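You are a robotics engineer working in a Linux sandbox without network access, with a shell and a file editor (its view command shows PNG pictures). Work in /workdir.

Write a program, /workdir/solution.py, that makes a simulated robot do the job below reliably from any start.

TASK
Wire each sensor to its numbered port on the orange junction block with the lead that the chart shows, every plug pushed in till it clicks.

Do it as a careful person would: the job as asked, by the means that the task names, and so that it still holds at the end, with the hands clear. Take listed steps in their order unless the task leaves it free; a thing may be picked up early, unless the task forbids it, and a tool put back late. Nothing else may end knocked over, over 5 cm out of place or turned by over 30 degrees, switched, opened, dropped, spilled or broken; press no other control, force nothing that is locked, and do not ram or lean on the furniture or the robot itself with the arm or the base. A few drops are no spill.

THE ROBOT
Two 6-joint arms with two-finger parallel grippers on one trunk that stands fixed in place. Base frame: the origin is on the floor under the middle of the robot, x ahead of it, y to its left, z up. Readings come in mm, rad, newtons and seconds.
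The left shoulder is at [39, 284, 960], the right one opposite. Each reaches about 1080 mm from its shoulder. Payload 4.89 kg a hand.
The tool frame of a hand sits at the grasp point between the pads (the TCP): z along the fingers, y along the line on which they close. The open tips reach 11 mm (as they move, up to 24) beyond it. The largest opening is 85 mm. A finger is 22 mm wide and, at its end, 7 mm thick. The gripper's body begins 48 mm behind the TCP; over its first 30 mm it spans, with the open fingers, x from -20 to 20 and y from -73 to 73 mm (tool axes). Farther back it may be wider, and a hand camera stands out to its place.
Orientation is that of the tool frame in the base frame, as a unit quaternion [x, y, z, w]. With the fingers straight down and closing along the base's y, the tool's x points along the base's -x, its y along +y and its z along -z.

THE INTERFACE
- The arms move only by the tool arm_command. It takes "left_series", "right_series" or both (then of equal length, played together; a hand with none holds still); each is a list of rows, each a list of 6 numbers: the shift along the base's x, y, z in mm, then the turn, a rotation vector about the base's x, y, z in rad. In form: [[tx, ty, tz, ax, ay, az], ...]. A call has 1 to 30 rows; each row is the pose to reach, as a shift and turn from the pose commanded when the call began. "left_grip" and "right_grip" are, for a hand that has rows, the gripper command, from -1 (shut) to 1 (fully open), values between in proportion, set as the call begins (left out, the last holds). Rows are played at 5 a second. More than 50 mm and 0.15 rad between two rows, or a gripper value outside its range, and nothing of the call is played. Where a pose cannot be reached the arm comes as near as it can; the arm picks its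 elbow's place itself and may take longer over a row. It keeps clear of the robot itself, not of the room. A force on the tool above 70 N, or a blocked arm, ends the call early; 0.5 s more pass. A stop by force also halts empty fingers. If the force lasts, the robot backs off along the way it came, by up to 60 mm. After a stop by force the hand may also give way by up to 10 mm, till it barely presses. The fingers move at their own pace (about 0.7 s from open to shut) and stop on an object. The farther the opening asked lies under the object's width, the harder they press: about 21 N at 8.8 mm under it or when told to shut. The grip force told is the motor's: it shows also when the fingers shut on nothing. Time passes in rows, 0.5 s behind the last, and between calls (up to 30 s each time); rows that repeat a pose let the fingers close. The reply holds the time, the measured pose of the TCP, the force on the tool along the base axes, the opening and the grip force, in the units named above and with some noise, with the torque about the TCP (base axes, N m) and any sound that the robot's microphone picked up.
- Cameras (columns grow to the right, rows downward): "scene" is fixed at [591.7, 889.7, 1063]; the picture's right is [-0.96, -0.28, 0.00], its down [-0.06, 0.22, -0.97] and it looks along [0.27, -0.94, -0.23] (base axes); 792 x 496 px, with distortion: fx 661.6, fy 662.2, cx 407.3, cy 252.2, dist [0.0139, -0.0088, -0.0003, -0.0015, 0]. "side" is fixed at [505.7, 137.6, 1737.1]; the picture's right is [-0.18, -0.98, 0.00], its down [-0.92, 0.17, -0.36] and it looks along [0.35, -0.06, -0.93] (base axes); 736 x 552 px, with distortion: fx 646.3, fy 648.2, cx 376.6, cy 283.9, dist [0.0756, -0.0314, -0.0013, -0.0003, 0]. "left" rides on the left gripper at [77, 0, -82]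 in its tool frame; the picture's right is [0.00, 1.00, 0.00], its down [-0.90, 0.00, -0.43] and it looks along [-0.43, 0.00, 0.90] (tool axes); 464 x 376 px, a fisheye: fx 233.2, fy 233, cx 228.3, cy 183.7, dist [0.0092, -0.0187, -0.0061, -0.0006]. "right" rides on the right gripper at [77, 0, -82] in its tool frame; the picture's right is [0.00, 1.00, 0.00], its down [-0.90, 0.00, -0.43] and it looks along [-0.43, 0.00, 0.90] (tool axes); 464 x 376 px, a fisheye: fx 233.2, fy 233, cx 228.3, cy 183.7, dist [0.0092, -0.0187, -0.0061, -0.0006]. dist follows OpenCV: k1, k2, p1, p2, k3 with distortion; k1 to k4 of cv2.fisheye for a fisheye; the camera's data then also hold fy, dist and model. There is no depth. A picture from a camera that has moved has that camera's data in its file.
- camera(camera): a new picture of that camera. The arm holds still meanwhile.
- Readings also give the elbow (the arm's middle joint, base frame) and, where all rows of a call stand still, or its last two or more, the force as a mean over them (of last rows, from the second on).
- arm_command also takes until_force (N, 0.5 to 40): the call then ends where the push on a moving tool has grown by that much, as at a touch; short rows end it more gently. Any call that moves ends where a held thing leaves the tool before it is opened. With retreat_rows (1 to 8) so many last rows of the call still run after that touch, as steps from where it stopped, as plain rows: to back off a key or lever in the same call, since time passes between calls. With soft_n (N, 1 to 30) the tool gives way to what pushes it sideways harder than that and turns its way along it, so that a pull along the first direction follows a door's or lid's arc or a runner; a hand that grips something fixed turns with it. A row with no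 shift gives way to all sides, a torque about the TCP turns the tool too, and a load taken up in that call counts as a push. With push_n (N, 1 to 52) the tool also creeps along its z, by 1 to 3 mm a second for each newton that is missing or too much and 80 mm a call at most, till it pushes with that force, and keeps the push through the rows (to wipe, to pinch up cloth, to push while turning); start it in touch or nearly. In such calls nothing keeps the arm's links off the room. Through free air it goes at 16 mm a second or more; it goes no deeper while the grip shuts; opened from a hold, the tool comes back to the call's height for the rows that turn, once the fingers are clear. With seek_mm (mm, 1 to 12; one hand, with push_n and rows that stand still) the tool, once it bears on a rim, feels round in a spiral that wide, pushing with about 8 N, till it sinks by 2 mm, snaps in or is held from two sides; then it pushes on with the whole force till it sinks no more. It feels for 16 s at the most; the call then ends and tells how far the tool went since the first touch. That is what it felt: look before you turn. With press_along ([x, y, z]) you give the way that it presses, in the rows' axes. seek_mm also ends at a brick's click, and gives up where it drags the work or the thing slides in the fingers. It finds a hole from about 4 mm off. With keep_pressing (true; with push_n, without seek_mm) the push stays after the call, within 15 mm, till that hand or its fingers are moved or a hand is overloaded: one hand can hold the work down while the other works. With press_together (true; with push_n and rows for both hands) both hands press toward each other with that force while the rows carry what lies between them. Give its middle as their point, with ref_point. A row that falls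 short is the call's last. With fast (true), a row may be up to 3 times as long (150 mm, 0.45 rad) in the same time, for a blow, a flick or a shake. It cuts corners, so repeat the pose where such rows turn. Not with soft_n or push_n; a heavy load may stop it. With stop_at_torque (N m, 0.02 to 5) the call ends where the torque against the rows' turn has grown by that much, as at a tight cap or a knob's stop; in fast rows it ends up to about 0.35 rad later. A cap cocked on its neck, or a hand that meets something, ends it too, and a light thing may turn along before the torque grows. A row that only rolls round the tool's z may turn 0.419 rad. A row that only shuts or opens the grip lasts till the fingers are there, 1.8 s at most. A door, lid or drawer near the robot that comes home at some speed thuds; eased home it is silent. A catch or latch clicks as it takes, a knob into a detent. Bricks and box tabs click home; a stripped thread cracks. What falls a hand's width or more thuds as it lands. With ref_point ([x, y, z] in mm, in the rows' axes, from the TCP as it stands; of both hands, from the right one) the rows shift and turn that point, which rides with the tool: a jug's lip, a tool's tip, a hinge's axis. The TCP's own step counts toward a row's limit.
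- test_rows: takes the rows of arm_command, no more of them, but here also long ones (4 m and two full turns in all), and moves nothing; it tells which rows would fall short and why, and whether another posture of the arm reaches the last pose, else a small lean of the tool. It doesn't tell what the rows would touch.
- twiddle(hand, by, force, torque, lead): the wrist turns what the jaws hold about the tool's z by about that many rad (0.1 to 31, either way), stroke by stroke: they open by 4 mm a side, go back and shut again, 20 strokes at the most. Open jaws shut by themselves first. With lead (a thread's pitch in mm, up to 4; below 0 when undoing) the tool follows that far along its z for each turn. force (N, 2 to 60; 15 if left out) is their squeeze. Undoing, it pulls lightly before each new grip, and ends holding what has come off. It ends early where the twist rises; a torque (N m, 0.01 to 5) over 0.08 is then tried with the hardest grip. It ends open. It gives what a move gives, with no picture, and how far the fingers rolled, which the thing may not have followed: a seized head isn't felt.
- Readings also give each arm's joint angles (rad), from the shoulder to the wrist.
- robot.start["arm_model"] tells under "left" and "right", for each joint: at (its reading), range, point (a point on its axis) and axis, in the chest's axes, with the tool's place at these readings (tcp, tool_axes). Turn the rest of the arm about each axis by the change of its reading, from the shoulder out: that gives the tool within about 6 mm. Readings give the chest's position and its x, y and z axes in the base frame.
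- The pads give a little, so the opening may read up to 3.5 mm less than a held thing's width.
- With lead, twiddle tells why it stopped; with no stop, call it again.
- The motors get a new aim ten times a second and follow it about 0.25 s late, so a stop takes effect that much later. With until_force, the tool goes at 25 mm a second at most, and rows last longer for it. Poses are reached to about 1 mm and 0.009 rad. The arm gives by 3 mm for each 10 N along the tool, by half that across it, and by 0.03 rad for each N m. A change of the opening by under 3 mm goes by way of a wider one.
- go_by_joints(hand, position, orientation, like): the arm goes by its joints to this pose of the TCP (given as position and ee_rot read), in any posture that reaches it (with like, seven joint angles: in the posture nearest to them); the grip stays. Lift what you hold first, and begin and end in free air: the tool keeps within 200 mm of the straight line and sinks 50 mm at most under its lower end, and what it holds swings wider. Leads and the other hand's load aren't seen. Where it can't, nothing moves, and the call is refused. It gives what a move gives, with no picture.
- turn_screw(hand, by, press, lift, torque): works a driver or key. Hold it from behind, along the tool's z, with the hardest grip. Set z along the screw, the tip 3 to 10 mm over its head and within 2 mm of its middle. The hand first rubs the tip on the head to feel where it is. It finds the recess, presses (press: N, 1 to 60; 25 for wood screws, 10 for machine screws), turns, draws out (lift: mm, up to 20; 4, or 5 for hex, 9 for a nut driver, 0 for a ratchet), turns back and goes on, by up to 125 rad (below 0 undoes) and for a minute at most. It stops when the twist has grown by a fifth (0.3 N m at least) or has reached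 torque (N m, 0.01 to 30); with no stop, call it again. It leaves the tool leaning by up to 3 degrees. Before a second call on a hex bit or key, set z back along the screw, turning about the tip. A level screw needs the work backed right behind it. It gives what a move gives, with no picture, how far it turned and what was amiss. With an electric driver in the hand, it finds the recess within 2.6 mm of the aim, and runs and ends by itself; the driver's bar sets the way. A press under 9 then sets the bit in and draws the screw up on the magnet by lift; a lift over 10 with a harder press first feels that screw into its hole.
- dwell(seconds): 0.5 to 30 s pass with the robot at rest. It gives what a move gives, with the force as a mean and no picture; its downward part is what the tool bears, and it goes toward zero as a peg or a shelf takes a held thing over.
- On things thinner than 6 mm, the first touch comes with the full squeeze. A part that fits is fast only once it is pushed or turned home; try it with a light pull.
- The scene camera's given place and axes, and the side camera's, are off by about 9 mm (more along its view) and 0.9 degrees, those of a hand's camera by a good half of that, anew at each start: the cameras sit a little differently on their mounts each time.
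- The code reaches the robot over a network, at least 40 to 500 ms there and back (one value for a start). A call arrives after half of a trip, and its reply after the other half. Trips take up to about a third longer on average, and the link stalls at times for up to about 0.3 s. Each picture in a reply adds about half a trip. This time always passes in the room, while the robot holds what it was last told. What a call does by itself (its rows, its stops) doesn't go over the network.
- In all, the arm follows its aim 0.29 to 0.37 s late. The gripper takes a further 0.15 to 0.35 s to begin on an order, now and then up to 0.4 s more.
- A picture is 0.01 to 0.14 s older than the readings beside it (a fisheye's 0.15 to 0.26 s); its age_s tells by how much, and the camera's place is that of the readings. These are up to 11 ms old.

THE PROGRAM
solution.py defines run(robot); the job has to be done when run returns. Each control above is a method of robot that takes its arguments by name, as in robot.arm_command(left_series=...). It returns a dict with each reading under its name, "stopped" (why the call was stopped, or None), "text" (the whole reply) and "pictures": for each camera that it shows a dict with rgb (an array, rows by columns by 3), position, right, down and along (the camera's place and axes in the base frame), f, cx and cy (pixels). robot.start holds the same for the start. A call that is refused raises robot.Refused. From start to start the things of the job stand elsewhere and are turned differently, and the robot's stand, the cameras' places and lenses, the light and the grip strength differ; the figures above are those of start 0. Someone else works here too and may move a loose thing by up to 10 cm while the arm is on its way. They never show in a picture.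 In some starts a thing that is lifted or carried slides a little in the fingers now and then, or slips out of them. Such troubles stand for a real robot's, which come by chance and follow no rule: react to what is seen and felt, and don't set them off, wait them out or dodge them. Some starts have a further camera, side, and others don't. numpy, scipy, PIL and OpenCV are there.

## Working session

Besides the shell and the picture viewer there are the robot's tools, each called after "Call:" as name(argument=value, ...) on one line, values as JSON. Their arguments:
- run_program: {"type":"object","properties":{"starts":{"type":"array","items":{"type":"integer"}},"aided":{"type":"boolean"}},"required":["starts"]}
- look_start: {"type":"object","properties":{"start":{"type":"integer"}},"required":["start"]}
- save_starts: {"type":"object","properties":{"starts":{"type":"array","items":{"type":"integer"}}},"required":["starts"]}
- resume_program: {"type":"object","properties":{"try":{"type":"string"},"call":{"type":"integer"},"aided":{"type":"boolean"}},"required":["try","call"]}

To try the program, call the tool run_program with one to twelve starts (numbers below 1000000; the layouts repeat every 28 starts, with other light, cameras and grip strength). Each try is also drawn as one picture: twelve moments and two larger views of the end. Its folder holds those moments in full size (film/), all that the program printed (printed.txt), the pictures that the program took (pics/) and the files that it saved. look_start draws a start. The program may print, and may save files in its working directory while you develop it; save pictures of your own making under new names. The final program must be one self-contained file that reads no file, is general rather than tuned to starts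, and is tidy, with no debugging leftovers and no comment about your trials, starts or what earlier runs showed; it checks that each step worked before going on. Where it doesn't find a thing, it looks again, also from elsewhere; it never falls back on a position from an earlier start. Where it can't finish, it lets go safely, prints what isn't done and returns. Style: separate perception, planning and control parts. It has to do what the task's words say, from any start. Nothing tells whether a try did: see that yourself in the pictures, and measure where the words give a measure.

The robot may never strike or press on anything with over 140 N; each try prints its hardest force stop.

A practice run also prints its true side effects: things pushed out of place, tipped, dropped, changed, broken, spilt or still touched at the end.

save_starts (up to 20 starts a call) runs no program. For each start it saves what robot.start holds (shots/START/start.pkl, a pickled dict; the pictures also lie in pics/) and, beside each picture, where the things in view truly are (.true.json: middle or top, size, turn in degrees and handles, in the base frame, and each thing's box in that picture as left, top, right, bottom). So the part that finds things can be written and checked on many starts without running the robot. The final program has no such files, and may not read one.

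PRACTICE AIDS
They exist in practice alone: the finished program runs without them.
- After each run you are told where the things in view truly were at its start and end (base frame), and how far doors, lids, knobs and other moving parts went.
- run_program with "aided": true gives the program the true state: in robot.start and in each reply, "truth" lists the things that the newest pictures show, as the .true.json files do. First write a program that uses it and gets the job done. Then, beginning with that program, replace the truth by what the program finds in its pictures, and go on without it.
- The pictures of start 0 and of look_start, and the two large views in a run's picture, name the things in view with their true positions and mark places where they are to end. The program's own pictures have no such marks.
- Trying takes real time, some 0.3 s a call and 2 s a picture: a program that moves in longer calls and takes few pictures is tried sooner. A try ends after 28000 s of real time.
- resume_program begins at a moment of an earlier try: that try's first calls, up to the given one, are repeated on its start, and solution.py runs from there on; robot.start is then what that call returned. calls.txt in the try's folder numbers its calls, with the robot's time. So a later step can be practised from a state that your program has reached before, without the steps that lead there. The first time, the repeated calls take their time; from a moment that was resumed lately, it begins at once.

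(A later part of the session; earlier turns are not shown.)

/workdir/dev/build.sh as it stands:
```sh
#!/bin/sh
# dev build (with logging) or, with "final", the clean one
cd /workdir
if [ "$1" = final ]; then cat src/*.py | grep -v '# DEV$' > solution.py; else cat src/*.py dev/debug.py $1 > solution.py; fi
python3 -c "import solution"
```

```bash
cd /workdir; cat src/52_job.py
```

```text
# The cameras' spread, depth and height from the panel's middle, and the hands' lean.
# From the first two places no cable can reach the hands.
SURVEY_PLACES = ((150, -70, 395, 0.2), (180, -300, 300, 0.3), (100, -130, 280, 0.22), (250, -20, 235, 0.3),
                 (120, 30, 225, 0.15), (380, -60, 260, 0.1))

# Turns about the tool's x and y, each with an opening, that tip a cable off the camera, a pad or a knuckle.
FREEING_TRIES = (((0.0, -0.8), 24.0), ((0.0, 0.0), 85.0), ((1.0, 0.0), 24.0), ((-1.0, 0.0), 24.0), ((0.0, 1.0), 24.0),
                 ((0.0, -1.4), 24.0), ((0.7, -0.9), 50.0), ((-0.7, -0.9), 12.0))


class Job:
    """Carries the wiring out step by step."""

    def __init__(self, robot):
        self.arms = Arms(robot)
        self.mounts = {side: np.zeros(6) for side in SIDES}
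        self.bench = None
        self.views = []
        self.efforts = defaultdict(Effort)

    # ---- Looking ----

    def go(self, poses, openings=None):
        """Take empty hands to poses, over the cables that are known."""
        arms, ways = self.arms, {side: [pose] for side, pose in poses.items()}
        if self.bench:
            ways = {side: clear_way([arms.pose(side), *way], self.bench, arms.kinematics[side])
                    for side, way in ways.items()}
        stopped = arms.move(ways, openings)
        if stopped:
            raise Trouble(f"a move ended early: {stopped}")

    def view(self, side):
        hands = [(self.arms.pose(each), round(self.arms.gap(each))) for each in SIDES]
        return View(self.arms.picture(side), self.mounts[side], hands)

    def look(self, poses):
        self.go(poses, dict.fromkeys(poses, FULL_OPENING))
        return [self.view(side) for side in poses]

    def study_panel(self, attempt):
        """Find the block, then measure its ports and the sensors from several sides."""
        ahead, aside, height = ((620, 0, 1130), (560, 90, 1190), (660, -90, 1160), (500, 0, 1230))[attempt]
        views = self.look({side: camera_pose(np.array([ahead, aside + 150 * OUTWARD[side], height]), AHEAD, 0.1)
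                           for side in SIDES})
        block = find_block(views)

        def look_at_block(spread, swing, slant, distance):
            return self.look({side: aimed_pose(block.place - OUTWARD[side] * spread * block.axes[:, 0],
                                               turn(OUTWARD[side] * swing * UP) @ block.axes[:, 1],
                                               slant + 0.05 * attempt, distance + 10 * attempt) for side in SIDES})

        views += look_at_block(120, 0.0, 0.15, 260)
        ports = find_ports(views, block)
        block = row_pose(ports)
        for place in ((160, -0.8, 0.55, 190), (170, 0.0, 0.65, 175), (150, 1.3, -0.2, 185)):
            views += look_at_block(*place)
        for mount in self.mounts.values():
            mount[:] = 0.0
        return measure_panel(views, list(self.mounts.values()), ports)

    def study_chart(self, panel, attempt):
        aside, distance = ((150, 390), (260, 420), (0, 420), (-180, 440), (120, 480))[attempt]
        return read_chart(self.look({
            side: aimed_pose(panel.block.to_base(np.array([aside - 100 * OUTWARD[side], 370, 110])),
                             panel.away, 1.15, distance) for side in SIDES}), panel)

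    def study(self):
        panel = first_success(self.study_panel, 4)
        chart = first_success(lambda attempt: self.study_chart(panel, attempt), 5)
        self.bench = Bench(panel, chart)

    def survey(self):
        """Check the seated plugs, find the loose ones and trace the cables. While a plug is missing, look further."""
        bench, self.views = self.bench, []
        for count, place in enumerate(SURVEY_PLACES, 1):
            self.views += self.look(survey_poses(bench.panel, *place))
            if count == 2:
                bench.loose = []
                bench.trace_cables(self.views)
            if count < 4:
                continue
            if count == 4:
                bench.check_seats(self.views, self.arms.tugged)
                self.arms.tugged = False
            wanted = {wire.colour: len(bench.open_sockets(wire)) for wire in bench.chart.wires}
            bench.loose = [plug for colour, number in wanted.items() if number
                           for plug in find_plugs(self.views, colour, bench)[:number]
                           if plug.likeness > SURE or not self.efforts[colour].failures]
            if sum(plug.likeness > SURE for plug in bench.loose) == sum(wanted.values()):
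                break
        bench.trace_cables(self.views)
        DEBUG_SURVEY(self)  # DEV

    # ---- Taking a plug ----

    def follow(self, side, plug):
        """Look closely at a loose plug and bring its place up to date. Returns whether it had moved."""
        def likeness(candidate):
            return plug_likeness(close, plug_maps(close, plug.colour), candidate.middle[None], candidate.axis[None],
                                 shown_weights(close, candidate))[0]

        bench, close = self.bench, self.view(side)
        seen = fit_plug([*self.views, close], plug, bench.plug_height)
        others = [other for other in find_plugs([close], plug.colour, bench)
                  if np.linalg.norm(other.middle - plug.middle) < 30 and other.axis @ plug.axis > 0.5]
        moved = bool(others) and likeness(others[0]) > likeness(seen) + 0.12
        seen = others[0] if moved else seen
        DEBUG_PLUG(self, f"close {likeness(seen):.2f}" + " MOVED" * int(moved), seen)  # DEV
        if likeness(seen) < 0.33:
            raise Trouble(f"the {plug.colour} plug is not where it was")
        self.views = [close] if moved else [*self.views, close]
        plug.middle, plug.axis = seen.middle, seen.axis
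        return moved

    def approach(self, step):
        """Bring the open fingers just above a plug or cable. Returns the grip for where it lies now."""
        arms, bench, grip, side = self.arms, self.bench, step.grip, step.grip.side
        arm, loose = {side: arms.kinematics[side]}, grip.plug in bench.loose
        self.go({side: rising_pose(arms.pose(side), bench.panel),
                 other_side(side): parking_pose(other_side(side), bench.panel)})
        self.go({side: Pose(rising_pose(grip.way[0], bench.panel).place, grip.way[0].axes)},
                {side: 45.0 if loose else grip.opening})
        arms.move({side: [grip.way[0].shifted(75 * UP)]}, step=20)
        for height in (25, 20):
            if loose and (self.follow(side, step.plug) or grip is step.grip):
                grip = best_grip(step.plug, FOR_PLUGGING if step.action == PLUG_IN else FOR_LIFTING, bench, arm, 9.5)
            if grip is None:
                raise Trouble(f"there is no room to take the {step.plug.colour} plug")
            arms.move({side: [grip.way[0].shifted(height * UP)]}, {side: grip.opening}, step=10, until_force=6)
        DEBUG_GRIP(self, grip)  # DEV
        return grip

    def take(self, grip):
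        """Close the fingers on a plug or its cable. Returns the plug in the tool frame."""
        arms, side, goal = self.arms, grip.side, grip.way[-1]
        for pose in grip.way:
            if arms.move({side: [pose]}, step=4, until_force=4):
                arms.move({side: [pose]}, step=2, until_force=4)
            DEBUG("landed", arms.pose(side).place - pose.place, arms.force(side))  # DEV
            if arms.pose(side).place[2] - pose.place[2] > 3.0:
                raise Trouble(f"the fingers met something beside the {grip.plug.colour} plug")
        arms.grip(side, 0.0)
        DEBUG("gap", arms.gap(side), arms.readings[side + "_gripper_force"], arms.force(side))  # DEV
        if not self.holds(side) or abs(arms.gap(side) - 2 * radius_at(grip.from_tip)) > 2.8:
            raise Trouble(f"the fingers stopped {arms.gap(side):.1f} mm apart at the {grip.plug.colour} lead")
        held = grip.held.to_base(goal).from_base(arms.pose(side))
        arms.relax(side)
        return Plug(held.colour, held.middle * [1, 0, 1], unit(held.axis * [1, 0, 1]))

    def holds(self, side):
        return 1.5 < self.arms.gap(side) < RELEASE_OPENING - 4 and self.arms.squeeze(side) > 8

    def carry(self, side, way):
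        """Follow a way with a lead in the hand. Where something holds it up, go back a little and try higher."""
        arms = self.arms
        for _ in range(3):
            start = arms.pose(side)
            stopped = arms.ease(side, way, step=3.5)
            if not self.holds(side):
                raise Slip(f"the lead has slipped out of the {side} hand")
            if not stopped:
                return
            way = [start, *way]
            passed = np.argmin([np.linalg.norm(pose.place - arms.pose(side).place) for pose in way])
            way = way[max(0, passed - 2):]
            arms.move({side: way[:1]}, step=10)
            way = [*(pose.shifted(35 * UP) for pose in way), way[-1]]
        raise Trouble(f"the {side} hand was held up")

    def lay_down(self, grip, held, socket):
        """Put the held plug on a free spot of the table or, failing that, lower it where it is."""
        arms, bench, side = self.arms, self.bench, grip.side
        goal = laying_pose(held, grip, arms.pose(side), socket, bench, arms.kinematics)
        try:
            if goal is None:
                raise Trouble(f"there is no free spot for the {held.colour} plug")
            DEBUG_PLUG(self, "lay", held.to_base(goal))  # DEV
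            self.carry(side, laying_way(held, grip, arms.pose(side), goal, bench, arms.kinematics[side]))
        except Trouble:
            if self.holds(side):
                arms.ease(side, sinking_way(held, arms.pose(side), bench, arms.kinematics[side]))
            raise
        arms.move({side: [goal]}, step=4, until_force=3)

    # ---- Plugging in ----

    def inspect(self, side, held):
        """See how the plug lies in the fingers now."""
        arms, watcher = self.arms, other_side(side)
        pose = watching_pose(watcher, held.to_base(arms.pose(side)).middle, self.bench, arms.kinematics[watcher])
        above = Pose(rising_pose(pose, self.bench.panel).place, pose.axes)
        self.go({watcher: above}, {watcher: 40.0})
        arms.ease(watcher, [pose], step=5.0)
        seen = fit_held_plug(self.view(side), self.view(watcher), arms.pose(side), held)
        DEBUG_HELD(self, side, held, seen)  # DEV
        if arms.ease(watcher, [above], step=3.5):
            self.withdraw(watcher, 0.0)
        self.go({watcher: parking_pose(watcher, self.bench.panel)})
        if seen.likeness < 0.38 or abs(seen.axis[1]) > 0.2:
            raise Trouble(f"the {held.colour} plug sits badly in the fingers")
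        return seen

    def push(self, side, force, rows=12, **options):
        """Press straight down. Returns whether that made a click."""
        self.arms.play({side: [self.arms.pose(side)] * rows}, push_n=force, press_along=[0, 0, -1], **options)
        return self.arms.heard("snap", "click")

    def press_home(self, side, held, socket, heading, sweep):
        """Lower the plug into its socket and push till it clicks. Returns whether it did.

        With a sweep the pin comes in from that side, which pushes a cable off the socket."""
        arms = self.arms

        def lower(height, aside=0.0, **options):
            arms.move({side: [plugging_pose(held, socket + height * UP + aside, heading)]}, **options)

        def depth():
            return socket[2] - held.to_base(arms.pose(side)).tip[2]

        arms.sounds.clear()
        lower(25, sweep, step=12)
        lower(3, sweep, step=4, until_force=5)
        DEBUG("low", held.to_base(arms.pose(side)).tip - socket, arms.force(side))  # DEV
        if depth() < -9:
            return False
        lower(2.5, step=3, until_force=5)
        lower(-6, step=2, until_force=4)
        DEBUG("touch", held.to_base(arms.pose(side)).tip - socket, arms.force(side))  # DEV
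        if depth() < -3.5 or not self.holds(side):
            return False
        clicked = self.push(side, 14)
        DEBUG("push", depth(), arms.force(side), arms.sounds)  # DEV
        if not clicked and depth() < 3 and self.holds(side):
            clicked = self.push(side, 20, rows=3, seek_mm=5)
            DEBUG("seek", arms.readings.get(f"the {side} tool went since the first touch"), depth(), arms.sounds)  # DEV
        for force in (21, 29):
            if not clicked and 2 < depth() < 14 and self.holds(side):
                clicked = self.push(side, force, rows=8)
                DEBUG("push", force, depth(), arms.force(side), arms.sounds)  # DEV
        return clicked

    def plug_in(self, grip, held, socket):
        """Take the held plug to its socket and click it in. If that fails, lay it down again."""
        arms, bench, side = self.arms, self.bench, grip.side
        arm, seat = arms.kinematics[side], seated_plug(held.colour, socket)

        def heading_for(hold):
            heading = plugging_heading(hold, seat, bench, arm)
            if heading is None:
                raise Trouble(f"the {hold.colour} plug cannot be put in as it is held")
            return heading

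        try:
            if np.linalg.norm(level(held.to_base(arms.pose(side)).tip - socket)) > PLUG_RADIUS:
                self.carry(side, carrying_way(held, grip, arms.pose(side), socket, heading_for(held), bench, arm))
            for sweep in (0.0, -16.0, 16.0):
                held = self.inspect(side, held)
                heading = heading_for(held)
                if self.press_home(side, held, socket, heading, sweep * bench.panel.away):
                    bench.seated.append(seat)
                    return
                arms.relax(side)
                self.carry(side, [plugging_pose(held, socket + 60 * UP, heading)])
            raise Trouble(f"the {held.colour} plug did not click")
        except Trouble:
            if self.holds(side):
                self.lay_down(grip, held, socket)
            raise

    def reseat(self, grip, held, socket):
        """Draw a doubtful plug out and plug it in anew, since only the click tells that it is home."""
        arms, bench, side = self.arms, self.bench, grip.side
        stopped = arms.move({side: [arms.pose(side).shifted(1.6 * PIN_END * UP)]}, step=1.2, until_force=22)
        arms.tugged = False
        DEBUG("pull", stopped, arms.pose(side).place - grip.way[-1].place, arms.force(side))  # DEV
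        if stopped or not self.holds(side):
            raise Trouble(f"the {held.colour} plug does not come out")
        bench.seated.remove(grip.plug)
        bench.doubtful.remove(grip.plug)
        arms.ease(side, [arms.pose(side).shifted(35 * UP)])
        self.plug_in(grip, held, socket)

    # ---- Letting go ----

    def withdraw(self, side, back):
        """Draw a hand back along itself and up out of the cables. If one clings to it, tip it off in several ways."""
        arms, panel = self.arms, self.bench.panel
        pose = arms.pose(side).shifted(-back * arms.pose(side).axes[:, 2])
        if not arms.ease(side, [pose, rising_pose(pose, panel)]):
            return
        for tilt, opening in FREEING_TRIES:
            DEBUG_LOOK(self)  # DEV
            slack, *rise = freeing_way(arms.pose(side), tilt, panel)
            arms.ease(side, [slack], step=2.0, tug=4.0)
            arms.grip(side, opening)
            if not arms.ease(side, [Pose(level(arms.pose(side).place) + each.place * UP, each.axes) for each in rise],
                             step=1.8, tug=2.8):
                return
        raise Trouble(f"a cable clings to the {side} hand")

    def shed(self, side):
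        """Tip a hand to all sides over the table, so that a loose lead that hangs on it slides off."""
        panel = self.bench.panel
        poses = survey_poses(panel, 200, -30, 300, 0.0)
        self.go({side: poses[side], other_side(side): parking_pose(other_side(side), panel)})
        for tilt, opening in FREEING_TRIES:
            self.go({side: tipped_pose(poses[side], tilt, panel)}, {side: opening})

    def let_go(self, side, back=30.0):
        self.arms.relax(side)
        self.arms.grip(side, max(RELEASE_OPENING, self.arms.gap(side)))
        self.withdraw(side, back)

    # ---- The whole job ----

    def do(self, step):
        arms, bench, side, effort = self.arms, self.bench, step.grip.side, self.efforts[step.plug.colour]
        effort.steps += step.action != RESEAT
        try:
            grip = self.approach(step)
            held = self.take(grip)
            bench.loose = [plug for plug in bench.loose if plug is not step.plug]
            if step.action == PLUG_IN:
                self.plug_in(grip, held, step.socket)
                effort.steps = 0
            elif step.action == RESEAT:
                self.reseat(grip, held, step.socket)
            elif step.action == LAY_DOWN:
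                if step.plug not in bench.seated and is_fenced(step.plug, step.plug.middle, bench):
                    self.carry(side, drawing_way(held, grip, arms.pose(side), bench, arms.kinematics[side]))
                self.lay_down(grip, held, step.socket)
            else:
                arms.ease(side, flipping_way(step.plug, grip.from_tip, held, arms.pose(side), bench))
            effort.failures = 0
        except Trouble as trouble:
            print(f"Trying again: {trouble}.")
            effort.failures += not isinstance(trouble, Slip)
        self.let_go(side, 100.0 if step.action == FLIP else 30.0)

    def wire_all(self):
        """Look and act in turn, till nothing is left that can be done."""
        step, missing = None, 0
        for _ in range(MOST_STEPS):
            try:
                self.survey()
                if step and self.bench.missing > missing:
                    DEBUG("NOTE", "SHED")  # DEV
                    self.shed(step.grip.side)
                    self.survey()
                step, missing = next_step(self.bench, self.arms.kinematics, self.efforts), self.bench.missing
                if step is None:
                    return
                DEBUG_STEP(self, step)  # DEV
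                self.do(step)
            except Trouble as trouble:
                print(f"Going on: {trouble}.")

    def stand_back(self):
        """Leave both hands open and clear of the work."""
        for side in SIDES:
            self.let_go(side, 0.0)

    def unfinished(self):
        """The colours of the leads that are not known to be home at both ends."""
        return [wire.colour for wire in self.bench.chart.wires
                if self.bench.open_sockets(wire) or any(plug.colour == wire.colour for plug in self.bench.doubtful)]


def other_side(side):
    return SIDES[side == "left"]


def first_success(action, attempts):
    """The result of the first numbered attempt at an action that meets no trouble."""
    for attempt in range(attempts - 1):
        try:
            return action(attempt)
        except Trouble as trouble:
            print(f"Looking again: {trouble}.")
    return action(attempts - 1)


def run(robot):
    job = Job(robot)
    DEBUG_START(job)  # DEV
    try:
        job.study()
        job.wire_all()
        job.stand_back()
    except Trouble as trouble:
        print(f"Giving up: {trouble}.")
    DEBUG_END(job)  # DEV
    if job.bench is None:
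        print("No sensor is wired.")
    elif job.unfinished():
        print(f"These leads are not wired: {', '.join(job.unfinished())}.")
    else:
        print("Every sensor is wired.")
```

```bash
cd /workdir; sh dev/build.sh; cp -r src tmp/src_v7; grep -n "truth" src/*.py | head; cat dev/sum.py
```

```text
import sys,glob,re
# usage: sum.py run-prefix : one line per step
for run in sorted(glob.glob(f'/workdir/runs/{sys.argv[1]}*'),key=lambda r:int(r.split('start')[-1])):
    print('==',run.split('/')[-1]); line=''
    for l in open(run+'/log.txt'):
        m=re.match(r'\[(\d+) \d+s\] (.*)',re.sub(r' +',' ',l.rstrip()))
        if not m: continue
        n,t=m[1],m[2]
        if t.startswith('STEP'):
            if line: print(line)
            w=t.split(); line=f"{n} {w[1][0]} {w[2]} {w[3]} "+re.sub(r'.* (IN|DOWN|FLIP|AGAIN) (-?\d*) ?cost (\S+) at (\d+) open \d+ pitch (\d+) yaw (\d+).*',r'\2 c\3@\4 p\5 y\6',t)
        elif t.startswith('TUG'): line+=f" TUG{n}"+re.sub(r'\.\d+','',re.findall(r'\[[^\]]*\]',t)[0]).replace('[ ','[').replace(' ',',')+('short' if 'short' in t else '')
        elif t.startswith('heard'): line+=' ok' if t=='heard snap' else f' {t[6:].upper()}{n}'
        elif t.startswith('PRINT'): line+=f" <{n} {t[6:].replace('Trying again: the ','')[:42]}>"
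        elif t.startswith('grip') and 'NUDGE' in t: line+=' nudge'
        elif 'MOVED' in t: line+=' moved'
        elif t.startswith('seek'): line+=' seek'
        elif t.startswith('lay '): line+=' '+t.split()[1][3:-4]
        elif t.startswith('NOTE'): line+=' '+t[5:]
        elif t.startswith('real'): line+=' '+t
    print(line)
```

Call:
run_program(starts=[56,57,58,59,60,61,62,63,64,65,66,67], aided=true)

```text
start 56: the program ran to its end; ended at 2760 s after 943 calls; force stops 0; side effects: none; picture: runs/023_start56/film.png
truly, at the start (base frame, mm): yellow lead middle [986.0, 301.0, 743.0]; yellow plug middle [974.0, 156.0, 747.0], turned -178.0 degrees; yellow plug middle [1019.0, 160.0, 747.0], turned -177.0 degrees; green lead middle [868.0, -322.0, 743.0]; green plug middle [879.0, -177.0, 747.0], turned 165.0 degrees; green plug middle [923.0, -187.0, 747.0], turned 165.0 degrees; black lead middle [922.0, 400.0, 743.0]; black plug middle [913.0, 256.0, 747.0], turned -177.0 degrees; black plug middle [957.0, 260.0, 747.0], turned -176.0 degrees; blue lead middle [921.0, -10.0, 743.0]; blue plug middle [873.0, 127.0, 747.0], turned -172.0 degrees; blue plug middle [918.0, 135.0, 747.0], turned -172.0 degrees; purple lead middle [1012.0, -200.0, 743.0]; purple plug middle [974.0, -64.0, 747.0], turned -172.0 degrees; purple plug middle [1012.0, -54.0, 747.0], turned -168.0 degrees
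truly, at the end (base frame, mm): yellow lead middle [885.0, 239.0, 842.0]; yellow plug middle [800.0, 320.0, 797.0], turned 180.0 degrees; yellow plug middle [800.0, 140.0, 797.0], turned -127.0 degrees; green lead middle [883.0, 158.0, 844.0]; green plug middle [800.0, 60.0, 797.0], turned 45.0 degrees; green plug middle [800.0, 255.0, 797.0], turned 0.0 degrees; black lead middle [864.0, 41.0, 834.0]; black plug middle [800.0, 180.0, 797.0], turned 90.0 degrees; black plug middle [800.0, -95.0, 797.0], turned -134.0 degrees; blue lead middle [725.0, -131.0, 825.0]; blue plug middle [800.0, -160.0, 797.0], turned 0.0 degrees; blue plug middle [800.0, -20.0, 797.0], turned -45.0 degrees; purple lead middle [859.0, -70.0, 853.0]; purple plug middle [800.0, -225.0, 797.0], turned 7.0 degrees; purple plug middle [800.0, 100.0, 797.0], turned -48.0 degrees; wiring chart middle [1183.0, -47.0, 873.0], turned -102.0 degrees
Trying again: the lead has slipped out of the left hand.
Trying again: the lead has slipped out of the left hand.
Trying again: the lead has slipped out of the right hand.
Trying again: the lead has slipped out of the right hand.
Every sensor is wired.

start 57: the program ran to its end; ended at 1982 s after 629 calls; force stops 0; side effects: none; picture: runs/023_start57/film.png
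truly, at the start (base frame, mm): yellow lead middle [998.0, 370.0, 743.0]; yellow plug middle [914.0, 252.0, 747.0], turned 152.0 degrees; yellow plug middle [954.0, 232.0, 747.0], turned 152.0 degrees; green lead middle [807.0, -297.0, 743.0]; green plug middle [830.0, -152.0, 747.0], turned 79.0 degrees; green plug middle [871.0, -170.0, 747.0], turned 153.0 degrees; black lead middle [849.0, 452.0, 743.0]; black plug middle [812.0, 312.0, 747.0], turned 173.0 degrees; black plug middle [857.0, 308.0, 747.0], turned 172.0 degrees; blue lead middle [856.0, -62.0, 743.0]; blue plug middle [817.0, 56.0, 747.0], turned -178.0 degrees; blue plug middle [862.0, 59.0, 747.0], turned -179.0 degrees; purple lead middle [928.0, -283.0, 743.0]; purple plug middle [931.0, -138.0, 747.0], turned 168.0 degrees; purple plug middle [975.0, -145.0, 747.0], turned 168.0 degrees
truly, at the end (base frame, mm): yellow lead middle [836.0, 239.0, 854.0]; yellow plug middle [750.0, 320.0, 797.0], turned -179.0 degrees; yellow plug middle [750.0, 140.0, 797.0], turned -136.0 degrees; green lead middle [826.0, 163.0, 835.0]; green plug middle [750.0, 60.0, 797.0], turned 90.0 degrees; green plug middle [750.0, 255.0, 797.0], turned 0.0 degrees; black lead middle [818.0, 44.0, 823.0]; black plug middle [750.0, 180.0, 797.0], turned 135.0 degrees; black plug middle [750.0, -95.0, 797.0], turned -165.0 degrees; blue lead middle [669.0, -102.0, 829.0]; blue plug middle [749.0, -160.0, 797.0], turned -1.0 degrees; blue plug middle [750.0, -21.0, 797.0], turned -23.0 degrees; purple lead middle [807.0, -69.0, 856.0]; purple plug middle [750.0, -225.0, 797.0], turned -2.0 degrees; purple plug middle [750.0, 100.0, 797.0], turned -51.0 degrees; wiring chart middle [1113.0, -17.0, 873.0], turned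 -87.0 degrees
Every sensor is wired.

start 58: the program ran to its end; ended at 2511 s after 763 calls; force stops 0; side effects: none; picture: runs/023_start58/film.png
truly, at the start (base frame, mm): yellow lead middle [909.0, 123.0, 743.0]; yellow plug middle [908.0, -22.0, 747.0], turned -148.0 degrees; yellow plug middle [944.0, 4.0, 747.0], turned -146.0 degrees; green lead middle [852.0, -381.0, 743.0]; green plug middle [834.0, -237.0, 747.0], turned 175.0 degrees; green plug middle [879.0, -238.0, 747.0], turned 175.0 degrees; black lead middle [831.0, 328.0, 743.0]; black plug middle [844.0, 183.0, 747.0], turned -168.0 degrees; black plug middle [887.0, 194.0, 747.0], turned -170.0 degrees; blue lead middle [851.0, -121.0, 743.0]; blue plug middle [815.0, 15.0, 747.0], turned -173.0 degrees; blue plug middle [860.0, 22.0, 747.0], turned -173.0 degrees; purple lead middle [953.0, -243.0, 743.0]; purple plug middle [905.0, -106.0, 747.0], turned -171.0 degrees; purple plug middle [949.0, -98.0, 747.0], turned -172.0 degrees
truly, at the end (base frame, mm): yellow lead middle [829.0, 112.0, 825.0]; yellow plug middle [750.0, 220.0, 797.0], turned -180.0 degrees; yellow plug middle [750.0, 40.0, 797.0], turned 179.0 degrees; green lead middle [820.0, 59.0, 821.0]; green plug middle [750.0, -40.0, 797.0], turned 90.0 degrees; green plug middle [750.0, 155.0, 797.0], turned 0.0 degrees; black lead middle [819.0, -69.0, 829.0]; black plug middle [750.0, 80.0, 797.0], turned 90.0 degrees; black plug middle [751.0, -195.0, 797.0], turned 152.0 degrees; blue lead middle [670.0, -215.0, 813.0]; blue plug middle [749.0, -260.0, 797.0], turned 1.0 degrees; blue plug middle [750.0, -120.0, 797.0], turned -91.0 degrees; purple lead middle [804.0, -172.0, 854.0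]; purple plug middle [750.0, -325.0, 797.0], turned 8.0 degrees; purple plug middle [750.0, 0.0, 797.0], turned -90.0 degrees; wiring chart middle [1096.0, -141.0, 873.0], turned -92.0 degrees
Trying again: the right hand was held up.
Every sensor is wired.

start 59: the program ran to its end; ended at 2156 s after 653 calls; force stops 0; side effects: none; picture: runs/023_start59/film.png
truly, at the start (base frame, mm): yellow lead middle [945.0, 163.0, 743.0]; yellow plug middle [932.0, 18.0, 747.0], turned -178.0 degrees; yellow plug middle [977.0, 21.0, 747.0], turned -178.0 degrees; green lead middle [804.0, -410.0, 743.0]; green plug middle [822.0, -265.0, 747.0], turned 81.0 degrees; green plug middle [864.0, -281.0, 747.0], turned 157.0 degrees; black lead middle [887.0, 327.0, 743.0]; black plug middle [827.0, 195.0, 747.0], turned 162.0 degrees; black plug middle [870.0, 183.0, 747.0], turned 162.0 degrees; blue lead middle [856.0, -164.0, 743.0]; blue plug middle [882.0, -33.0, 747.0], turned 152.0 degrees; blue plug middle [922.0, -53.0, 747.0], turned 152.0 degrees; purple lead middle [957.0, -404.0, 743.0]; purple plug middle [910.0, -267.0, 747.0], turned -172.0 degrees; purple plug middle [955.0, -259.0, 747.0], turned -172.0 degrees
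truly, at the end (base frame, mm): yellow lead middle [833.0, 140.0, 846.0]; yellow plug middle [750.0, 220.0, 797.0], turned -180.0 degrees; yellow plug middle [749.0, 40.0, 797.0], turned -127.0 degrees; green lead middle [831.0, 61.0, 857.0]; green plug middle [750.0, -40.0, 797.0], turned 45.0 degrees; green plug middle [750.0, 155.0, 797.0], turned 0.0 degrees; black lead middle [818.0, -63.0, 828.0]; black plug middle [750.0, 80.0, 797.0], turned 90.0 degrees; black plug middle [750.0, -195.0, 797.0], turned 159.0 degrees; blue lead middle [681.0, -217.0, 807.0]; blue plug middle [750.0, -260.0, 797.0], turned 0.0 degrees; blue plug middle [750.0, -120.0, 797.0], turned 1.0 degrees; purple lead middle [807.0, -169.0, 859.0]; purple plug middle [750.0, -325.0, 797.0], turned 7.0 degrees; purple plug middle [750.0, 0.0, 797.0], turned -45.0 degrees; wiring chart middle [1118.0, -119.0, 873.0], turned -93.0 degrees
Every sensor is wired.

start 60: the program ran to its end; ended at 2068 s after 664 calls; force stops 0; side effects: none; picture: runs/023_start60/film.png
truly, at the start (base frame, mm): yellow lead middle [1000.0, 225.0, 743.0]; yellow plug middle [947.0, 89.0, 747.0], turned 166.0 degrees; yellow plug middle [991.0, 80.0, 747.0], turned 166.0 degrees; green lead middle [880.0, -323.0, 743.0]; green plug middle [887.0, -178.0, 747.0], turned 167.0 degrees; green plug middle [931.0, -187.0, 747.0], turned 167.0 degrees; black lead middle [936.0, 419.0, 743.0]; black plug middle [910.0, 276.0, 747.0], turned 177.0 degrees; black plug middle [955.0, 275.0, 747.0], turned 177.0 degrees; blue lead middle [874.0, 42.0, 743.0]; blue plug middle [886.0, 188.0, 747.0], turned 157.0 degrees; blue plug middle [928.0, 172.0, 747.0], turned 158.0 degrees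; purple lead middle [1004.0, -211.0, 743.0]; purple plug middle [971.0, -70.0, 747.0], turned -178.0 degrees; purple plug middle [1016.0, -66.0, 747.0], turned -178.0 degrees
truly, at the end (base frame, mm): yellow lead middle [885.0, 238.0, 839.0]; yellow plug middle [800.0, 320.0, 797.0], turned -180.0 degrees; yellow plug middle [800.0, 140.0, 797.0], turned -127.0 degrees; green lead middle [880.0, 161.0, 835.0]; green plug middle [800.0, 60.0, 797.0], turned 87.0 degrees; green plug middle [800.0, 255.0, 797.0], turned 0.0 degrees; black lead middle [870.0, 52.0, 820.0]; black plug middle [800.0, 180.0, 797.0], turned 90.0 degrees; black plug middle [800.0, -94.0, 797.0], turned 159.0 degrees; blue lead middle [721.0, -111.0, 815.0]; blue plug middle [800.0, -160.0, 797.0], turned 2.0 degrees; blue plug middle [800.0, -20.0, 797.0], turned -44.0 degrees; purple lead middle [860.0, -69.0, 856.0]; purple plug middle [800.0, -225.0, 797.0], turned -1.0 degrees; purple plug middle [800.0, 100.0, 797.0], turned -46.0 degrees
Every sensor is wired.

start 61: the program ran to its end; ended at 1897 s after 633 calls; force stops 0; side effects: none; picture: runs/023_start61/film.png
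truly, at the start (base frame, mm): yellow lead middle [973.0, 172.0, 743.0]; yellow plug middle [975.0, 35.0, 747.0], turned -166.0 degrees; yellow plug middle [1021.0, 28.0, 747.0], turned -168.0 degrees; green lead middle [939.0, -360.0, 743.0]; green plug middle [891.0, -224.0, 747.0], turned -171.0 degrees; green plug middle [935.0, -215.0, 747.0], turned -171.0 degrees; black lead middle [919.0, 333.0, 743.0]; black plug middle [870.0, 197.0, 747.0], turned 168.0 degrees; black plug middle [926.0, 186.0, 747.0], turned 176.0 degrees; blue lead middle [868.0, -37.0, 743.0]; blue plug middle [870.0, 109.0, 747.0], turned 162.0 degrees; blue plug middle [913.0, 97.0, 747.0], turned 162.0 degrees; purple lead middle [969.0, -196.0, 743.0]; purple plug middle [966.0, -48.0, 747.0], turned 152.0 degrees; purple plug middle [1007.0, -67.0, 747.0], turned 153.0 degrees
truly, at the end (base frame, mm): yellow lead middle [885.0, 189.0, 840.0]; yellow plug middle [800.0, 270.0, 797.0], turned 180.0 degrees; yellow plug middle [800.0, 90.0, 797.0], turned -126.0 degrees; green lead middle [883.0, 108.0, 843.0]; green plug middle [799.0, 10.0, 797.0], turned 45.0 degrees; green plug middle [800.0, 205.0, 797.0], turned 0.0 degrees; black lead middle [865.0, -10.0, 820.0]; black plug middle [800.0, 130.0, 797.0], turned 94.0 degrees; black plug middle [800.0, -145.0, 797.0], turned 180.0 degrees; blue lead middle [721.0, -172.0, 840.0]; blue plug middle [799.0, -210.0, 797.0], turned 0.0 degrees; blue plug middle [800.0, -70.0, 797.0], turned -90.0 degrees; purple lead middle [859.0, -112.0, 862.0]; purple plug middle [800.0, -275.0, 797.0], turned 0.0 degrees; purple plug middle [799.0, 50.0, 797.0], turned -25.0 degrees; wiring chart middle [1177.0, -110.0, 873.0], turned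 -81.0 degrees
Every sensor is wired.

start 62: the program ran to its end; ended at 2098 s after 690 calls; force stops 0; side effects: none; picture: runs/023_start62/film.png
truly, at the start (base frame, mm): yellow lead middle [939.0, 389.0, 743.0]; yellow plug middle [944.0, 244.0, 747.0], turned -173.0 degrees; yellow plug middle [986.0, 253.0, 747.0], turned -177.0 degrees; green lead middle [823.0, -259.0, 743.0]; green plug middle [815.0, -114.0, 747.0], turned 173.0 degrees; green plug middle [859.0, -118.0, 747.0], turned 172.0 degrees; black lead middle [912.0, 440.0, 745.0]; black plug middle [825.0, 332.0, 747.0], turned 157.0 degrees; black plug middle [867.0, 294.0, 747.0], turned 166.0 degrees; blue lead middle [828.0, 68.0, 743.0]; blue plug middle [853.0, 213.0, 747.0], turned 149.0 degrees; blue plug middle [893.0, 191.0, 747.0], turned 150.0 degrees; purple lead middle [941.0, -50.0, 743.0]; purple plug middle [909.0, 92.0, 747.0], turned -178.0 degrees; purple plug middle [954.0, 95.0, 747.0], turned -178.0 degrees
truly, at the end (base frame, mm): yellow lead middle [826.0, 293.0, 823.0]; yellow plug middle [750.0, 370.0, 797.0], turned 179.0 degrees; yellow plug middle [750.0, 190.0, 797.0], turned -127.0 degrees; green lead middle [833.0, 212.0, 835.0]; green plug middle [751.0, 110.0, 797.0], turned 44.0 degrees; green plug middle [750.0, 304.0, 797.0], turned -1.0 degrees; black lead middle [820.0, 91.0, 825.0]; black plug middle [751.0, 230.0, 797.0], turned 135.0 degrees; black plug middle [750.0, -45.0, 797.0], turned 180.0 degrees; blue lead middle [666.0, -58.0, 838.0]; blue plug middle [750.0, -110.0, 797.0], turned 0.0 degrees; blue plug middle [750.0, 30.0, 797.0], turned -45.0 degrees; purple lead middle [809.0, -18.0, 856.0];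 purple plug middle [750.0, -175.0, 797.0], turned 0.0 degrees; purple plug middle [750.0, 150.0, 796.0], turned -45.0 degrees; wiring chart middle [1128.0, 157.0, 873.0], turned -87.0 degrees
Trying again: the lead has slipped out of the left hand.
Every sensor is wired.

start 63: the program ran to its end; ended at 1811 s after 615 calls; force stops 0; side effects: none; picture: runs/023_start63/film.png
truly, at the start (base frame, mm): yellow lead middle [988.0, 283.0, 743.0]; yellow plug middle [914.0, 158.0, 747.0], turned 157.0 degrees; yellow plug middle [955.0, 141.0, 747.0], turned 156.0 degrees; green lead middle [898.0, -415.0, 743.0]; green plug middle [842.0, -282.0, 747.0], turned -167.0 degrees; green plug middle [884.0, -271.0, 747.0], turned -170.0 degrees; black lead middle [828.0, 288.0, 743.0]; black plug middle [825.0, 143.0, 747.0], turned -174.0 degrees; black plug middle [869.0, 149.0, 747.0], turned -174.0 degrees; blue lead middle [844.0, -138.0, 743.0]; blue plug middle [863.0, 7.0, 747.0], turned 156.0 degrees; blue plug middle [905.0, -9.0, 747.0], turned 156.0 degrees; purple lead middle [930.0, -233.0, 743.0]; purple plug middle [917.0, -89.0, 747.0], turned 174.0 degrees; purple plug middle [962.0, -92.0, 747.0], turned 174.0 degrees
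truly, at the end (base frame, mm): yellow lead middle [831.0, 144.0, 836.0]; yellow plug middle [750.0, 220.0, 797.0], turned -179.0 degrees; yellow plug middle [750.0, 40.0, 797.0], turned -128.0 degrees; green lead middle [836.0, 60.0, 841.0]; green plug middle [751.0, -40.0, 797.0], turned 45.0 degrees; green plug middle [751.0, 155.0, 797.0], turned -1.0 degrees; black lead middle [817.0, -63.0, 827.0]; black plug middle [750.0, 79.0, 797.0], turned 93.0 degrees; black plug middle [750.0, -195.0, 797.0], turned 173.0 degrees; blue lead middle [676.0, -226.0, 823.0]; blue plug middle [750.0, -260.0, 797.0], turned 0.0 degrees; blue plug middle [750.0, -121.0, 797.0], turned -90.0 degrees; purple lead middle [811.0, -168.0, 855.0]; purple plug middle [750.0, -325.0, 797.0], turned 7.0 degrees; purple plug middle [751.0, -1.0, 797.0], turned -45.0 degrees; wiring chart middle [1131.0, 28.0, 873.0], turned -80.0 degrees
Every sensor is wired.

start 64: the program ran to its end; ended at 2295 s after 760 calls; force stops 0; side effects: none; picture: runs/023_start64/film.png
truly, at the start (base frame, mm): yellow lead middle [942.0, 31.0, 748.0]; yellow plug middle [998.0, -102.0, 747.0], turned -151.0 degrees; yellow plug middle [1036.0, -77.0, 747.0], turned -152.0 degrees; green lead middle [880.0, -482.0, 743.0]; green plug middle [862.0, -338.0, 747.0], turned 176.0 degrees; green plug middle [907.0, -340.0, 747.0], turned 176.0 degrees; black lead middle [963.0, 237.0, 743.0]; black plug middle [905.0, 104.0, 747.0], turned 163.0 degrees; black plug middle [949.0, 93.0, 747.0], turned 164.0 degrees; blue lead middle [922.0, -174.0, 743.0]; blue plug middle [872.0, -40.0, 747.0], turned -166.0 degrees; blue plug middle [915.0, -27.0, 747.0], turned -166.0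 degrees; purple lead middle [1042.0, -402.0, 743.0]; purple plug middle [971.0, -276.0, 747.0], turned -161.0 degrees; purple plug middle [1013.0, -260.0, 747.0], turned -161.0 degrees
truly, at the end (base frame, mm): yellow lead middle [726.0, 102.0, 808.0]; yellow plug middle [800.0, 170.0, 797.0], turned -179.0 degrees; yellow plug middle [800.0, -10.0, 797.0], turned -134.0 degrees; green lead middle [879.0, 11.0, 840.0]; green plug middle [800.0, -90.0, 797.0], turned 90.0 degrees; green plug middle [800.0, 105.0, 797.0], turned 0.0 degrees; black lead middle [865.0, -111.0, 822.0]; black plug middle [800.0, 30.0, 797.0], turned 90.0 degrees; black plug middle [800.0, -245.0, 797.0], turned 173.0 degrees; blue lead middle [726.0, -279.0, 822.0]; blue plug middle [800.0, -310.0, 797.0], turned 1.0 degrees; blue plug middle [800.0, -170.0, 797.0], turned -45.0 degrees; purple lead middle [858.0, -218.0, 858.0]; purple plug middle [799.0, -375.0, 797.0], turned 7.0 degrees; purple plug middle [800.0, -50.0, 797.0], turned -45.0 degrees
Every sensor is wired.

start 65: the program ran to its end; ended at 2001 s after 623 calls; force stops 0; side effects: none; picture: runs/023_start65/film.png
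truly, at the start (base frame, mm): yellow lead middle [958.0, 265.0, 743.0]; yellow plug middle [968.0, 120.0, 747.0], turned -170.0 degrees; yellow plug middle [1013.0, 130.0, 747.0], turned -168.0 degrees; green lead middle [992.0, -404.0, 743.0]; green plug middle [900.0, -291.0, 747.0], turned -151.0 degrees; green plug middle [939.0, -268.0, 747.0], turned -152.0 degrees; black lead middle [847.0, 322.0, 744.0]; black plug middle [843.0, 178.0, 749.0], turned -96.0 degrees; black plug middle [881.0, 190.0, 747.0], turned 17.0 degrees; blue lead middle [915.0, -159.0, 743.0]; blue plug middle [911.0, -16.0, 747.0], turned 175.0 degrees; blue plug middle [956.0, -18.0, 747.0], turned 175.0 degrees; purple lead middle [1030.0, -292.0, 743.0]; purple plug middle [960.0, -165.0, 747.0], turned -162.0 degrees; purple plug middle [1002.0, -150.0, 747.0], turned -162.0 degrees
truly, at the end (base frame, mm): yellow lead middle [885.0, 141.0, 840.0]; yellow plug middle [800.0, 220.0, 797.0], turned 180.0 degrees; yellow plug middle [800.0, 40.0, 797.0], turned -134.0 degrees; green lead middle [884.0, 60.0, 843.0]; green plug middle [800.0, -40.0, 797.0], turned 45.0 degrees; green plug middle [800.0, 155.0, 797.0], turned -1.0 degrees; black lead middle [858.0, -62.0, 836.0]; black plug middle [800.0, 80.0, 797.0], turned 45.0 degrees; black plug middle [800.0, -195.0, 796.0], turned -2.0 degrees; blue lead middle [727.0, -233.0, 828.0]; blue plug middle [799.0, -260.0, 797.0], turned -1.0 degrees; blue plug middle [800.0, -121.0, 797.0], turned -91.0 degrees; purple lead middle [858.0, -168.0, 855.0]; purple plug middle [800.0, -325.0, 797.0], turned 8.0 degrees; purple plug middle [800.0, 0.0, 797.0], turned -45.0 degrees
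Every sensor is wired.

start 66: the program ran to its end; ended at 1991 s after 665 calls; force stops 0; side effects: none; picture: runs/023_start66/film.png
truly, at the start (base frame, mm): yellow lead middle [973.0, 290.0, 743.0]; yellow plug middle [961.0, 143.0, 747.0], turned -167.0 degrees; yellow plug middle [1005.0, 155.0, 747.0], turned -166.0 degrees; green lead middle [934.0, -297.0, 743.0]; green plug middle [894.0, -158.0, 747.0], turned -175.0 degrees; green plug middle [938.0, -152.0, 747.0], turned -175.0 degrees; black lead middle [938.0, 429.0, 743.0]; black plug middle [879.0, 297.0, 747.0], turned 163.0 degrees; black plug middle [922.0, 285.0, 747.0], turned 163.0 degrees; blue lead middle [884.0, 13.0, 743.0]; blue plug middle [864.0, 156.0, 747.0], turned 177.0 degrees; blue plug middle [909.0, 155.0, 747.0], turned 177.0 degrees; purple lead middle [984.0, -204.0, 743.0]; purple plug middle [948.0, -63.0, 747.0], turned -179.0 degrees; purple plug middle [993.0, -61.0, 747.0], turned -177.0 degrees
truly, at the end (base frame, mm): yellow lead middle [886.0, 232.0, 841.0]; yellow plug middle [800.0, 320.0, 797.0], turned -180.0 degrees; yellow plug middle [800.0, 140.0, 797.0], turned -128.0 degrees; green lead middle [885.0, 159.0, 845.0]; green plug middle [801.0, 59.0, 797.0], turned 44.0 degrees; green plug middle [800.0, 255.0, 797.0], turned -1.0 degrees; black lead middle [869.0, 41.0, 823.0]; black plug middle [801.0, 180.0, 797.0], turned 138.0 degrees; black plug middle [800.0, -95.0, 797.0], turned 180.0 degrees; blue lead middle [733.0, -144.0, 835.0]; blue plug middle [799.0, -160.0, 797.0], turned 4.0 degrees; blue plug middle [800.0, -20.0, 797.0], turned -93.0 degrees; purple lead middle [861.0, -68.0, 855.0]; purple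 plug middle [800.0, -225.0, 797.0], turned 16.0 degrees; purple plug middle [801.0, 100.0, 797.0], turned -44.0 degrees; wiring chart middle [1147.0, 114.0, 873.0], turned -92.0 degrees
Trying again: the fingers stopped 0.0 mm apart at the blue lead.
Every sensor is wired.

start 67: the program ran to its end; ended at 1847 s after 623 calls; force stops 0; side effects: none; picture: runs/023_start67/film.png
truly, at the start (base frame, mm): yellow lead middle [972.0, 240.0, 743.0]; yellow plug middle [926.0, 103.0, 747.0], turned 169.0 degrees; yellow plug middle [971.0, 95.0, 747.0], turned 169.0 degrees; green lead middle [832.0, -381.0, 743.0]; green plug middle [848.0, -237.0, 747.0], turned 163.0 degrees; green plug middle [892.0, -249.0, 747.0], turned 163.0 degrees; black lead middle [829.0, 341.0, 743.0]; black plug middle [852.0, 198.0, 747.0], turned -163.0 degrees; black plug middle [895.0, 212.0, 747.0], turned -163.0 degrees; blue lead middle [861.0, -136.0, 743.0]; blue plug middle [899.0, 0.0, 747.0], turned 160.0 degrees; blue plug middle [942.0, -14.0, 747.0], turned 160.0 degrees; purple lead middle [925.0, -317.0, 743.0]; purple plug middle [926.0, -172.0, 747.0], turned 169.0 degrees; purple plug middle [971.0, -180.0, 747.0], turned 169.0 degrees
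truly, at the end (base frame, mm): yellow lead middle [834.0, 189.0, 842.0]; yellow plug middle [750.0, 270.0, 797.0], turned 180.0 degrees; yellow plug middle [750.0, 90.0, 797.0], turned -127.0 degrees; green lead middle [832.0, 106.0, 851.0]; green plug middle [750.0, 10.0, 797.0], turned 45.0 degrees; green plug middle [750.0, 205.0, 797.0], turned -1.0 degrees; black lead middle [815.0, -10.0, 820.0]; black plug middle [750.0, 130.0, 797.0], turned 91.0 degrees; black plug middle [750.0, -145.0, 797.0], turned -180.0 degrees; blue lead middle [675.0, -178.0, 826.0]; blue plug middle [749.0, -210.0, 797.0], turned 0.0 degrees; blue plug middle [750.0, -70.0, 797.0], turned -120.0 degrees; purple lead middle [808.0, -119.0, 857.0]; purple plug middle [750.0, -275.0, 797.0], turned 7.0 degrees; purple plug middle [750.0, 50.0, 797.0], turned -45.0 degrees; wiring chart middle [1100.0, -76.0, 873.0], turned -90.0 degrees
Every sensor is wired.
```

```bash
cd /workdir; python3 dev/sum.py 023 | grep -v "p[45]5 y[0-9]* ok$"
```

```text
== 023_start56
135 r blu(241,0,50;-180)0.00 FLIP  c2.4@255 p126 y0
175 l bla(-181,156,0;-83)0.68 PLUG 176 c2.3@33 p45 y0 nudge ok
235 l bla(-124,87,0;93)0.74 PLUG -100 c0.8@33 p45 y6 TUG246[0,-0,-0] <246 lead has slipped out of the left hand.>
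265 r bla(176,0,51;-180)0.00 RESEAT STEP right bla(176,0,51;-180)0.00 RESEAT 176 cost 0.0 at 33 open 24 pitch 45 yaw 0 roll 0 POP274 ok
311 l bla(-119,62,0;100)0.71 PLUG -100 c3.8@33 p64 y0 ok
363 l yel(-77,174,0;-86)0.73 PLUG -241 c0.0@33 p45 y0 TUG373[0,0,0] <373 lead has slipped out of the left hand.>
561 r gre(161,63,0;-94)0.67 LAY 20 c3.0@33 p126 y11 (160,130,7;-71)
708 r pur(133,219,0;75)0.70 PLUG -20 c2.4@33 p55 y17 TUG721[-0,-0,0] <721 lead has slipped out of the right hand.>
742 r bla(176,0,51;-180)0.00 RESEAT STEP right bla(176,0,51;-180)0.00 RESEAT 176 cost 0.0 at 33 open 24 pitch 45 yaw 0 roll 0 POP751 TUG752[-0,0,0.,] <768 lead has slipped out of the right hand.>
786 r bla(191,-4,39;174)0.69 LAY 176 c2.0@71 p89 y0 (180,115,0;-70)
823 l bla(186,89,0;-132)0.73 PLUG 176 c3.5@33 p45 y40 moved ok
877 r pur(111,226,0;75)0.70 PLUG -20 c3.9@33 p55 y23 ok real 2074 cpu 252 <943 Every sensor is wired.>
== 023_start57
134 r blu(240,0,50;-180)0.00 FLIP  c1.6@255 p89 y0 TUG154[2,0,-0]
570 l yel(-76,203,0;-78)0.56 PLUG -60 c1.4@33 p45 y11 ok real 1520 cpu 153 <629 Every sensor is wired.>
== 023_start58
83 r blu(-47,120,0;101)0.68 PLUG 100 c1.9@33 p45 y0 nudge ok
137 r blu(239,-0,51;-180)0.00 FLIP  c2.0@255 p106 y0
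177 l bla(-215,137,0;-76)0.59 PLUG 175 c2.2@33 p45 y0 nudge ok
455 r gre(136,74,0;-102)0.66 LAY 20 c4.5@33 p89 y0 nudge (-20,160,7;-51) TUG469[-0,-1,-0] TUG473[-0,0,-1.,] TUG477[-1.,0.,-1.] <480 right hand was held up.> THUD481 TUG482[-0,0,-0]
507 r bla(175,-0,51;-180)0.00 RESEAT STEP right bla(175,-0,51;-180)0.00 RESEAT 175 cost 0.0 at 33 open 24 pitch 45 yaw 0 roll 0 POP516 ok
553 r gre(132,70,0;-102)0.66 LAY 20 c5.6@191 p89 y0 (-20,168,39;-72)
596 l gre(-31,164,0;-77)0.57 PLUG 20 c1.9@30 p64 y0 ok
704 r pur(85,208,0;71)0.62 PLUG -20 c0.0@33 p45 y0 ok real 1979 cpu 205 <763 Every sensor is wired.>
== 023_start59
145 r blu(240,0,49;-180)0.00 FLIP  c1.6@255 p89 y0
398 r gre(262,115,0;66)0.53 LAY -175 c2.2@79 p89 y0 (320,115,0;71)
593 r pur(189,230,0;66)0.63 PLUG -20 c0.0@33 p45 y0 ok real 1648 cpu 198 <653 Every sensor is wired.>
== 023_start60
138 r blu(241,0,50;-180)0.00 FLIP  c2.4@255 p126 y0
450 r gre(158,66,0;-95)0.57 LAY 20 c3.4@33 p126 y17 (-40,130,13;-72)
597 r pur(118,224,0;72)0.57 PLUG -20 c2.9@33 p55 y23 ok real 1590 cpu 164 <664 Every sensor is wired.>
== 023_start61
137 r blu(239,0,50;-180)0.00 FLIP  c2.7@247 p126 y0
177 l bla(-157,126,0;-94)0.60 PLUG 174 c1.9@33 p45 y0 nudge ok
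234 l bla(-127,64,0;97)0.59 PLUG -100 c5.2@33 p64 y6 nudge ok
396 r gre(245,135,0;101)0.69 PLUG -175 c1.9@33 p45 y0 nudge ok
566 r pur(94,201,0;60)0.60 PLUG -20 c0.9@33 p55 y0 ok real 1520 cpu 157 <633 Every sensor is wired.>
== 023_start62
88 l blu(-57,142,0;78)0.62 PLUG 100 c0.0@33 p45 y0 TUG102[-0,-0,-0] <102 lead has slipped out of the left hand.>
172 r blu(240,0,50;-180)0.00 FLIP  c2.4@255 p126 y0
539 r pur(38,159,0;95)0.59 LAY 305 c2.9@71 p40 y0 (120,160,0;90)
627 r pur(78,186,0;80)0.60 PLUG -20 c0.0@33 p45 y0 ok real 1648 cpu 186 <690 Every sensor is wired.>
== 023_start63
137 r blu(240,0,51;-180)0.00 FLIP  c2.3@247 p106 y0
387 r gre(251,134,0;103)0.74 PLUG -175 c1.8@30 p45 y0 nudge ok
447 r gre(151,115,0;-87)0.71 PLUG 20 c4.4@33 p64 y0 ok
557 r pur(56,208,0;73)0.58 PLUG -20 c0.0@33 p45 y0 ok real 1392 cpu 145 <615 Every sensor is wired.>
== 023_start64
96 r blu(-42,120,0;97)0.69 PLUG 100 c0.4@33 p45 y0 ok SHED
186 r blu(240,-0,50;-180)0.00 FLIP  c2.0@255 p106 y0
289 l yel(-7,237,0;-68)0.62 LAY -60 c6.4@135 p40 y17 (-40,190,0;-50)
380 l yel(-241,-0,51;-180)0.00 FLIP  c2.4@239 p126 y0
696 r pur(125,222,0;71)0.67 PLUG -20 c0.0@33 p45 y0 ok real 1843 cpu 254 <760 Every sensor is wired.>
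== 023_start65
135 r blu(240,-0,50;-180)0.00 FLIP  c2.4@255 p126 y0
560 r pur(97,203,0;77)0.67 PLUG -20 c0.0@33 p45 y0 ok real 1504 cpu 142 <623 Every sensor is wired.>
== 023_start66
30 l blu(-77,63,0;89)0.65 PLUG 241 c5.4@33 p64 y0 nudge ok
143 r blu(241,0,50;-180)0.00 FLIP  c3.6@255 p126 y0 <150 fingers stopped 0.0 mm apart at the blue l>
172 r blu(241,0,50;-180)0.00 FLIP  c3.8@247 p126 y0
431 r gre(232,138,0;97)0.67 PLUG -176 c1.5@33 p45 y0 nudge ok
599 r pur(117,204,0;77)0.67 PLUG -20 c0.5@33 p45 y6 ok real 1604 cpu 173 <665 Every sensor is wired.>
== 023_start67
138 r blu(239,0,51;-180)0.00 FLIP  c2.0@255 p106 y0
391 r gre(278,141,0;74)0.74 PLUG -175 c1.5@33 p45 y0 nudge ok
560 r pur(145,237,0;66)0.70 PLUG -20 c3.4@38 p45 y0 nudge ok real 1440 cpu 148 <623 Every sensor is wired.>
```

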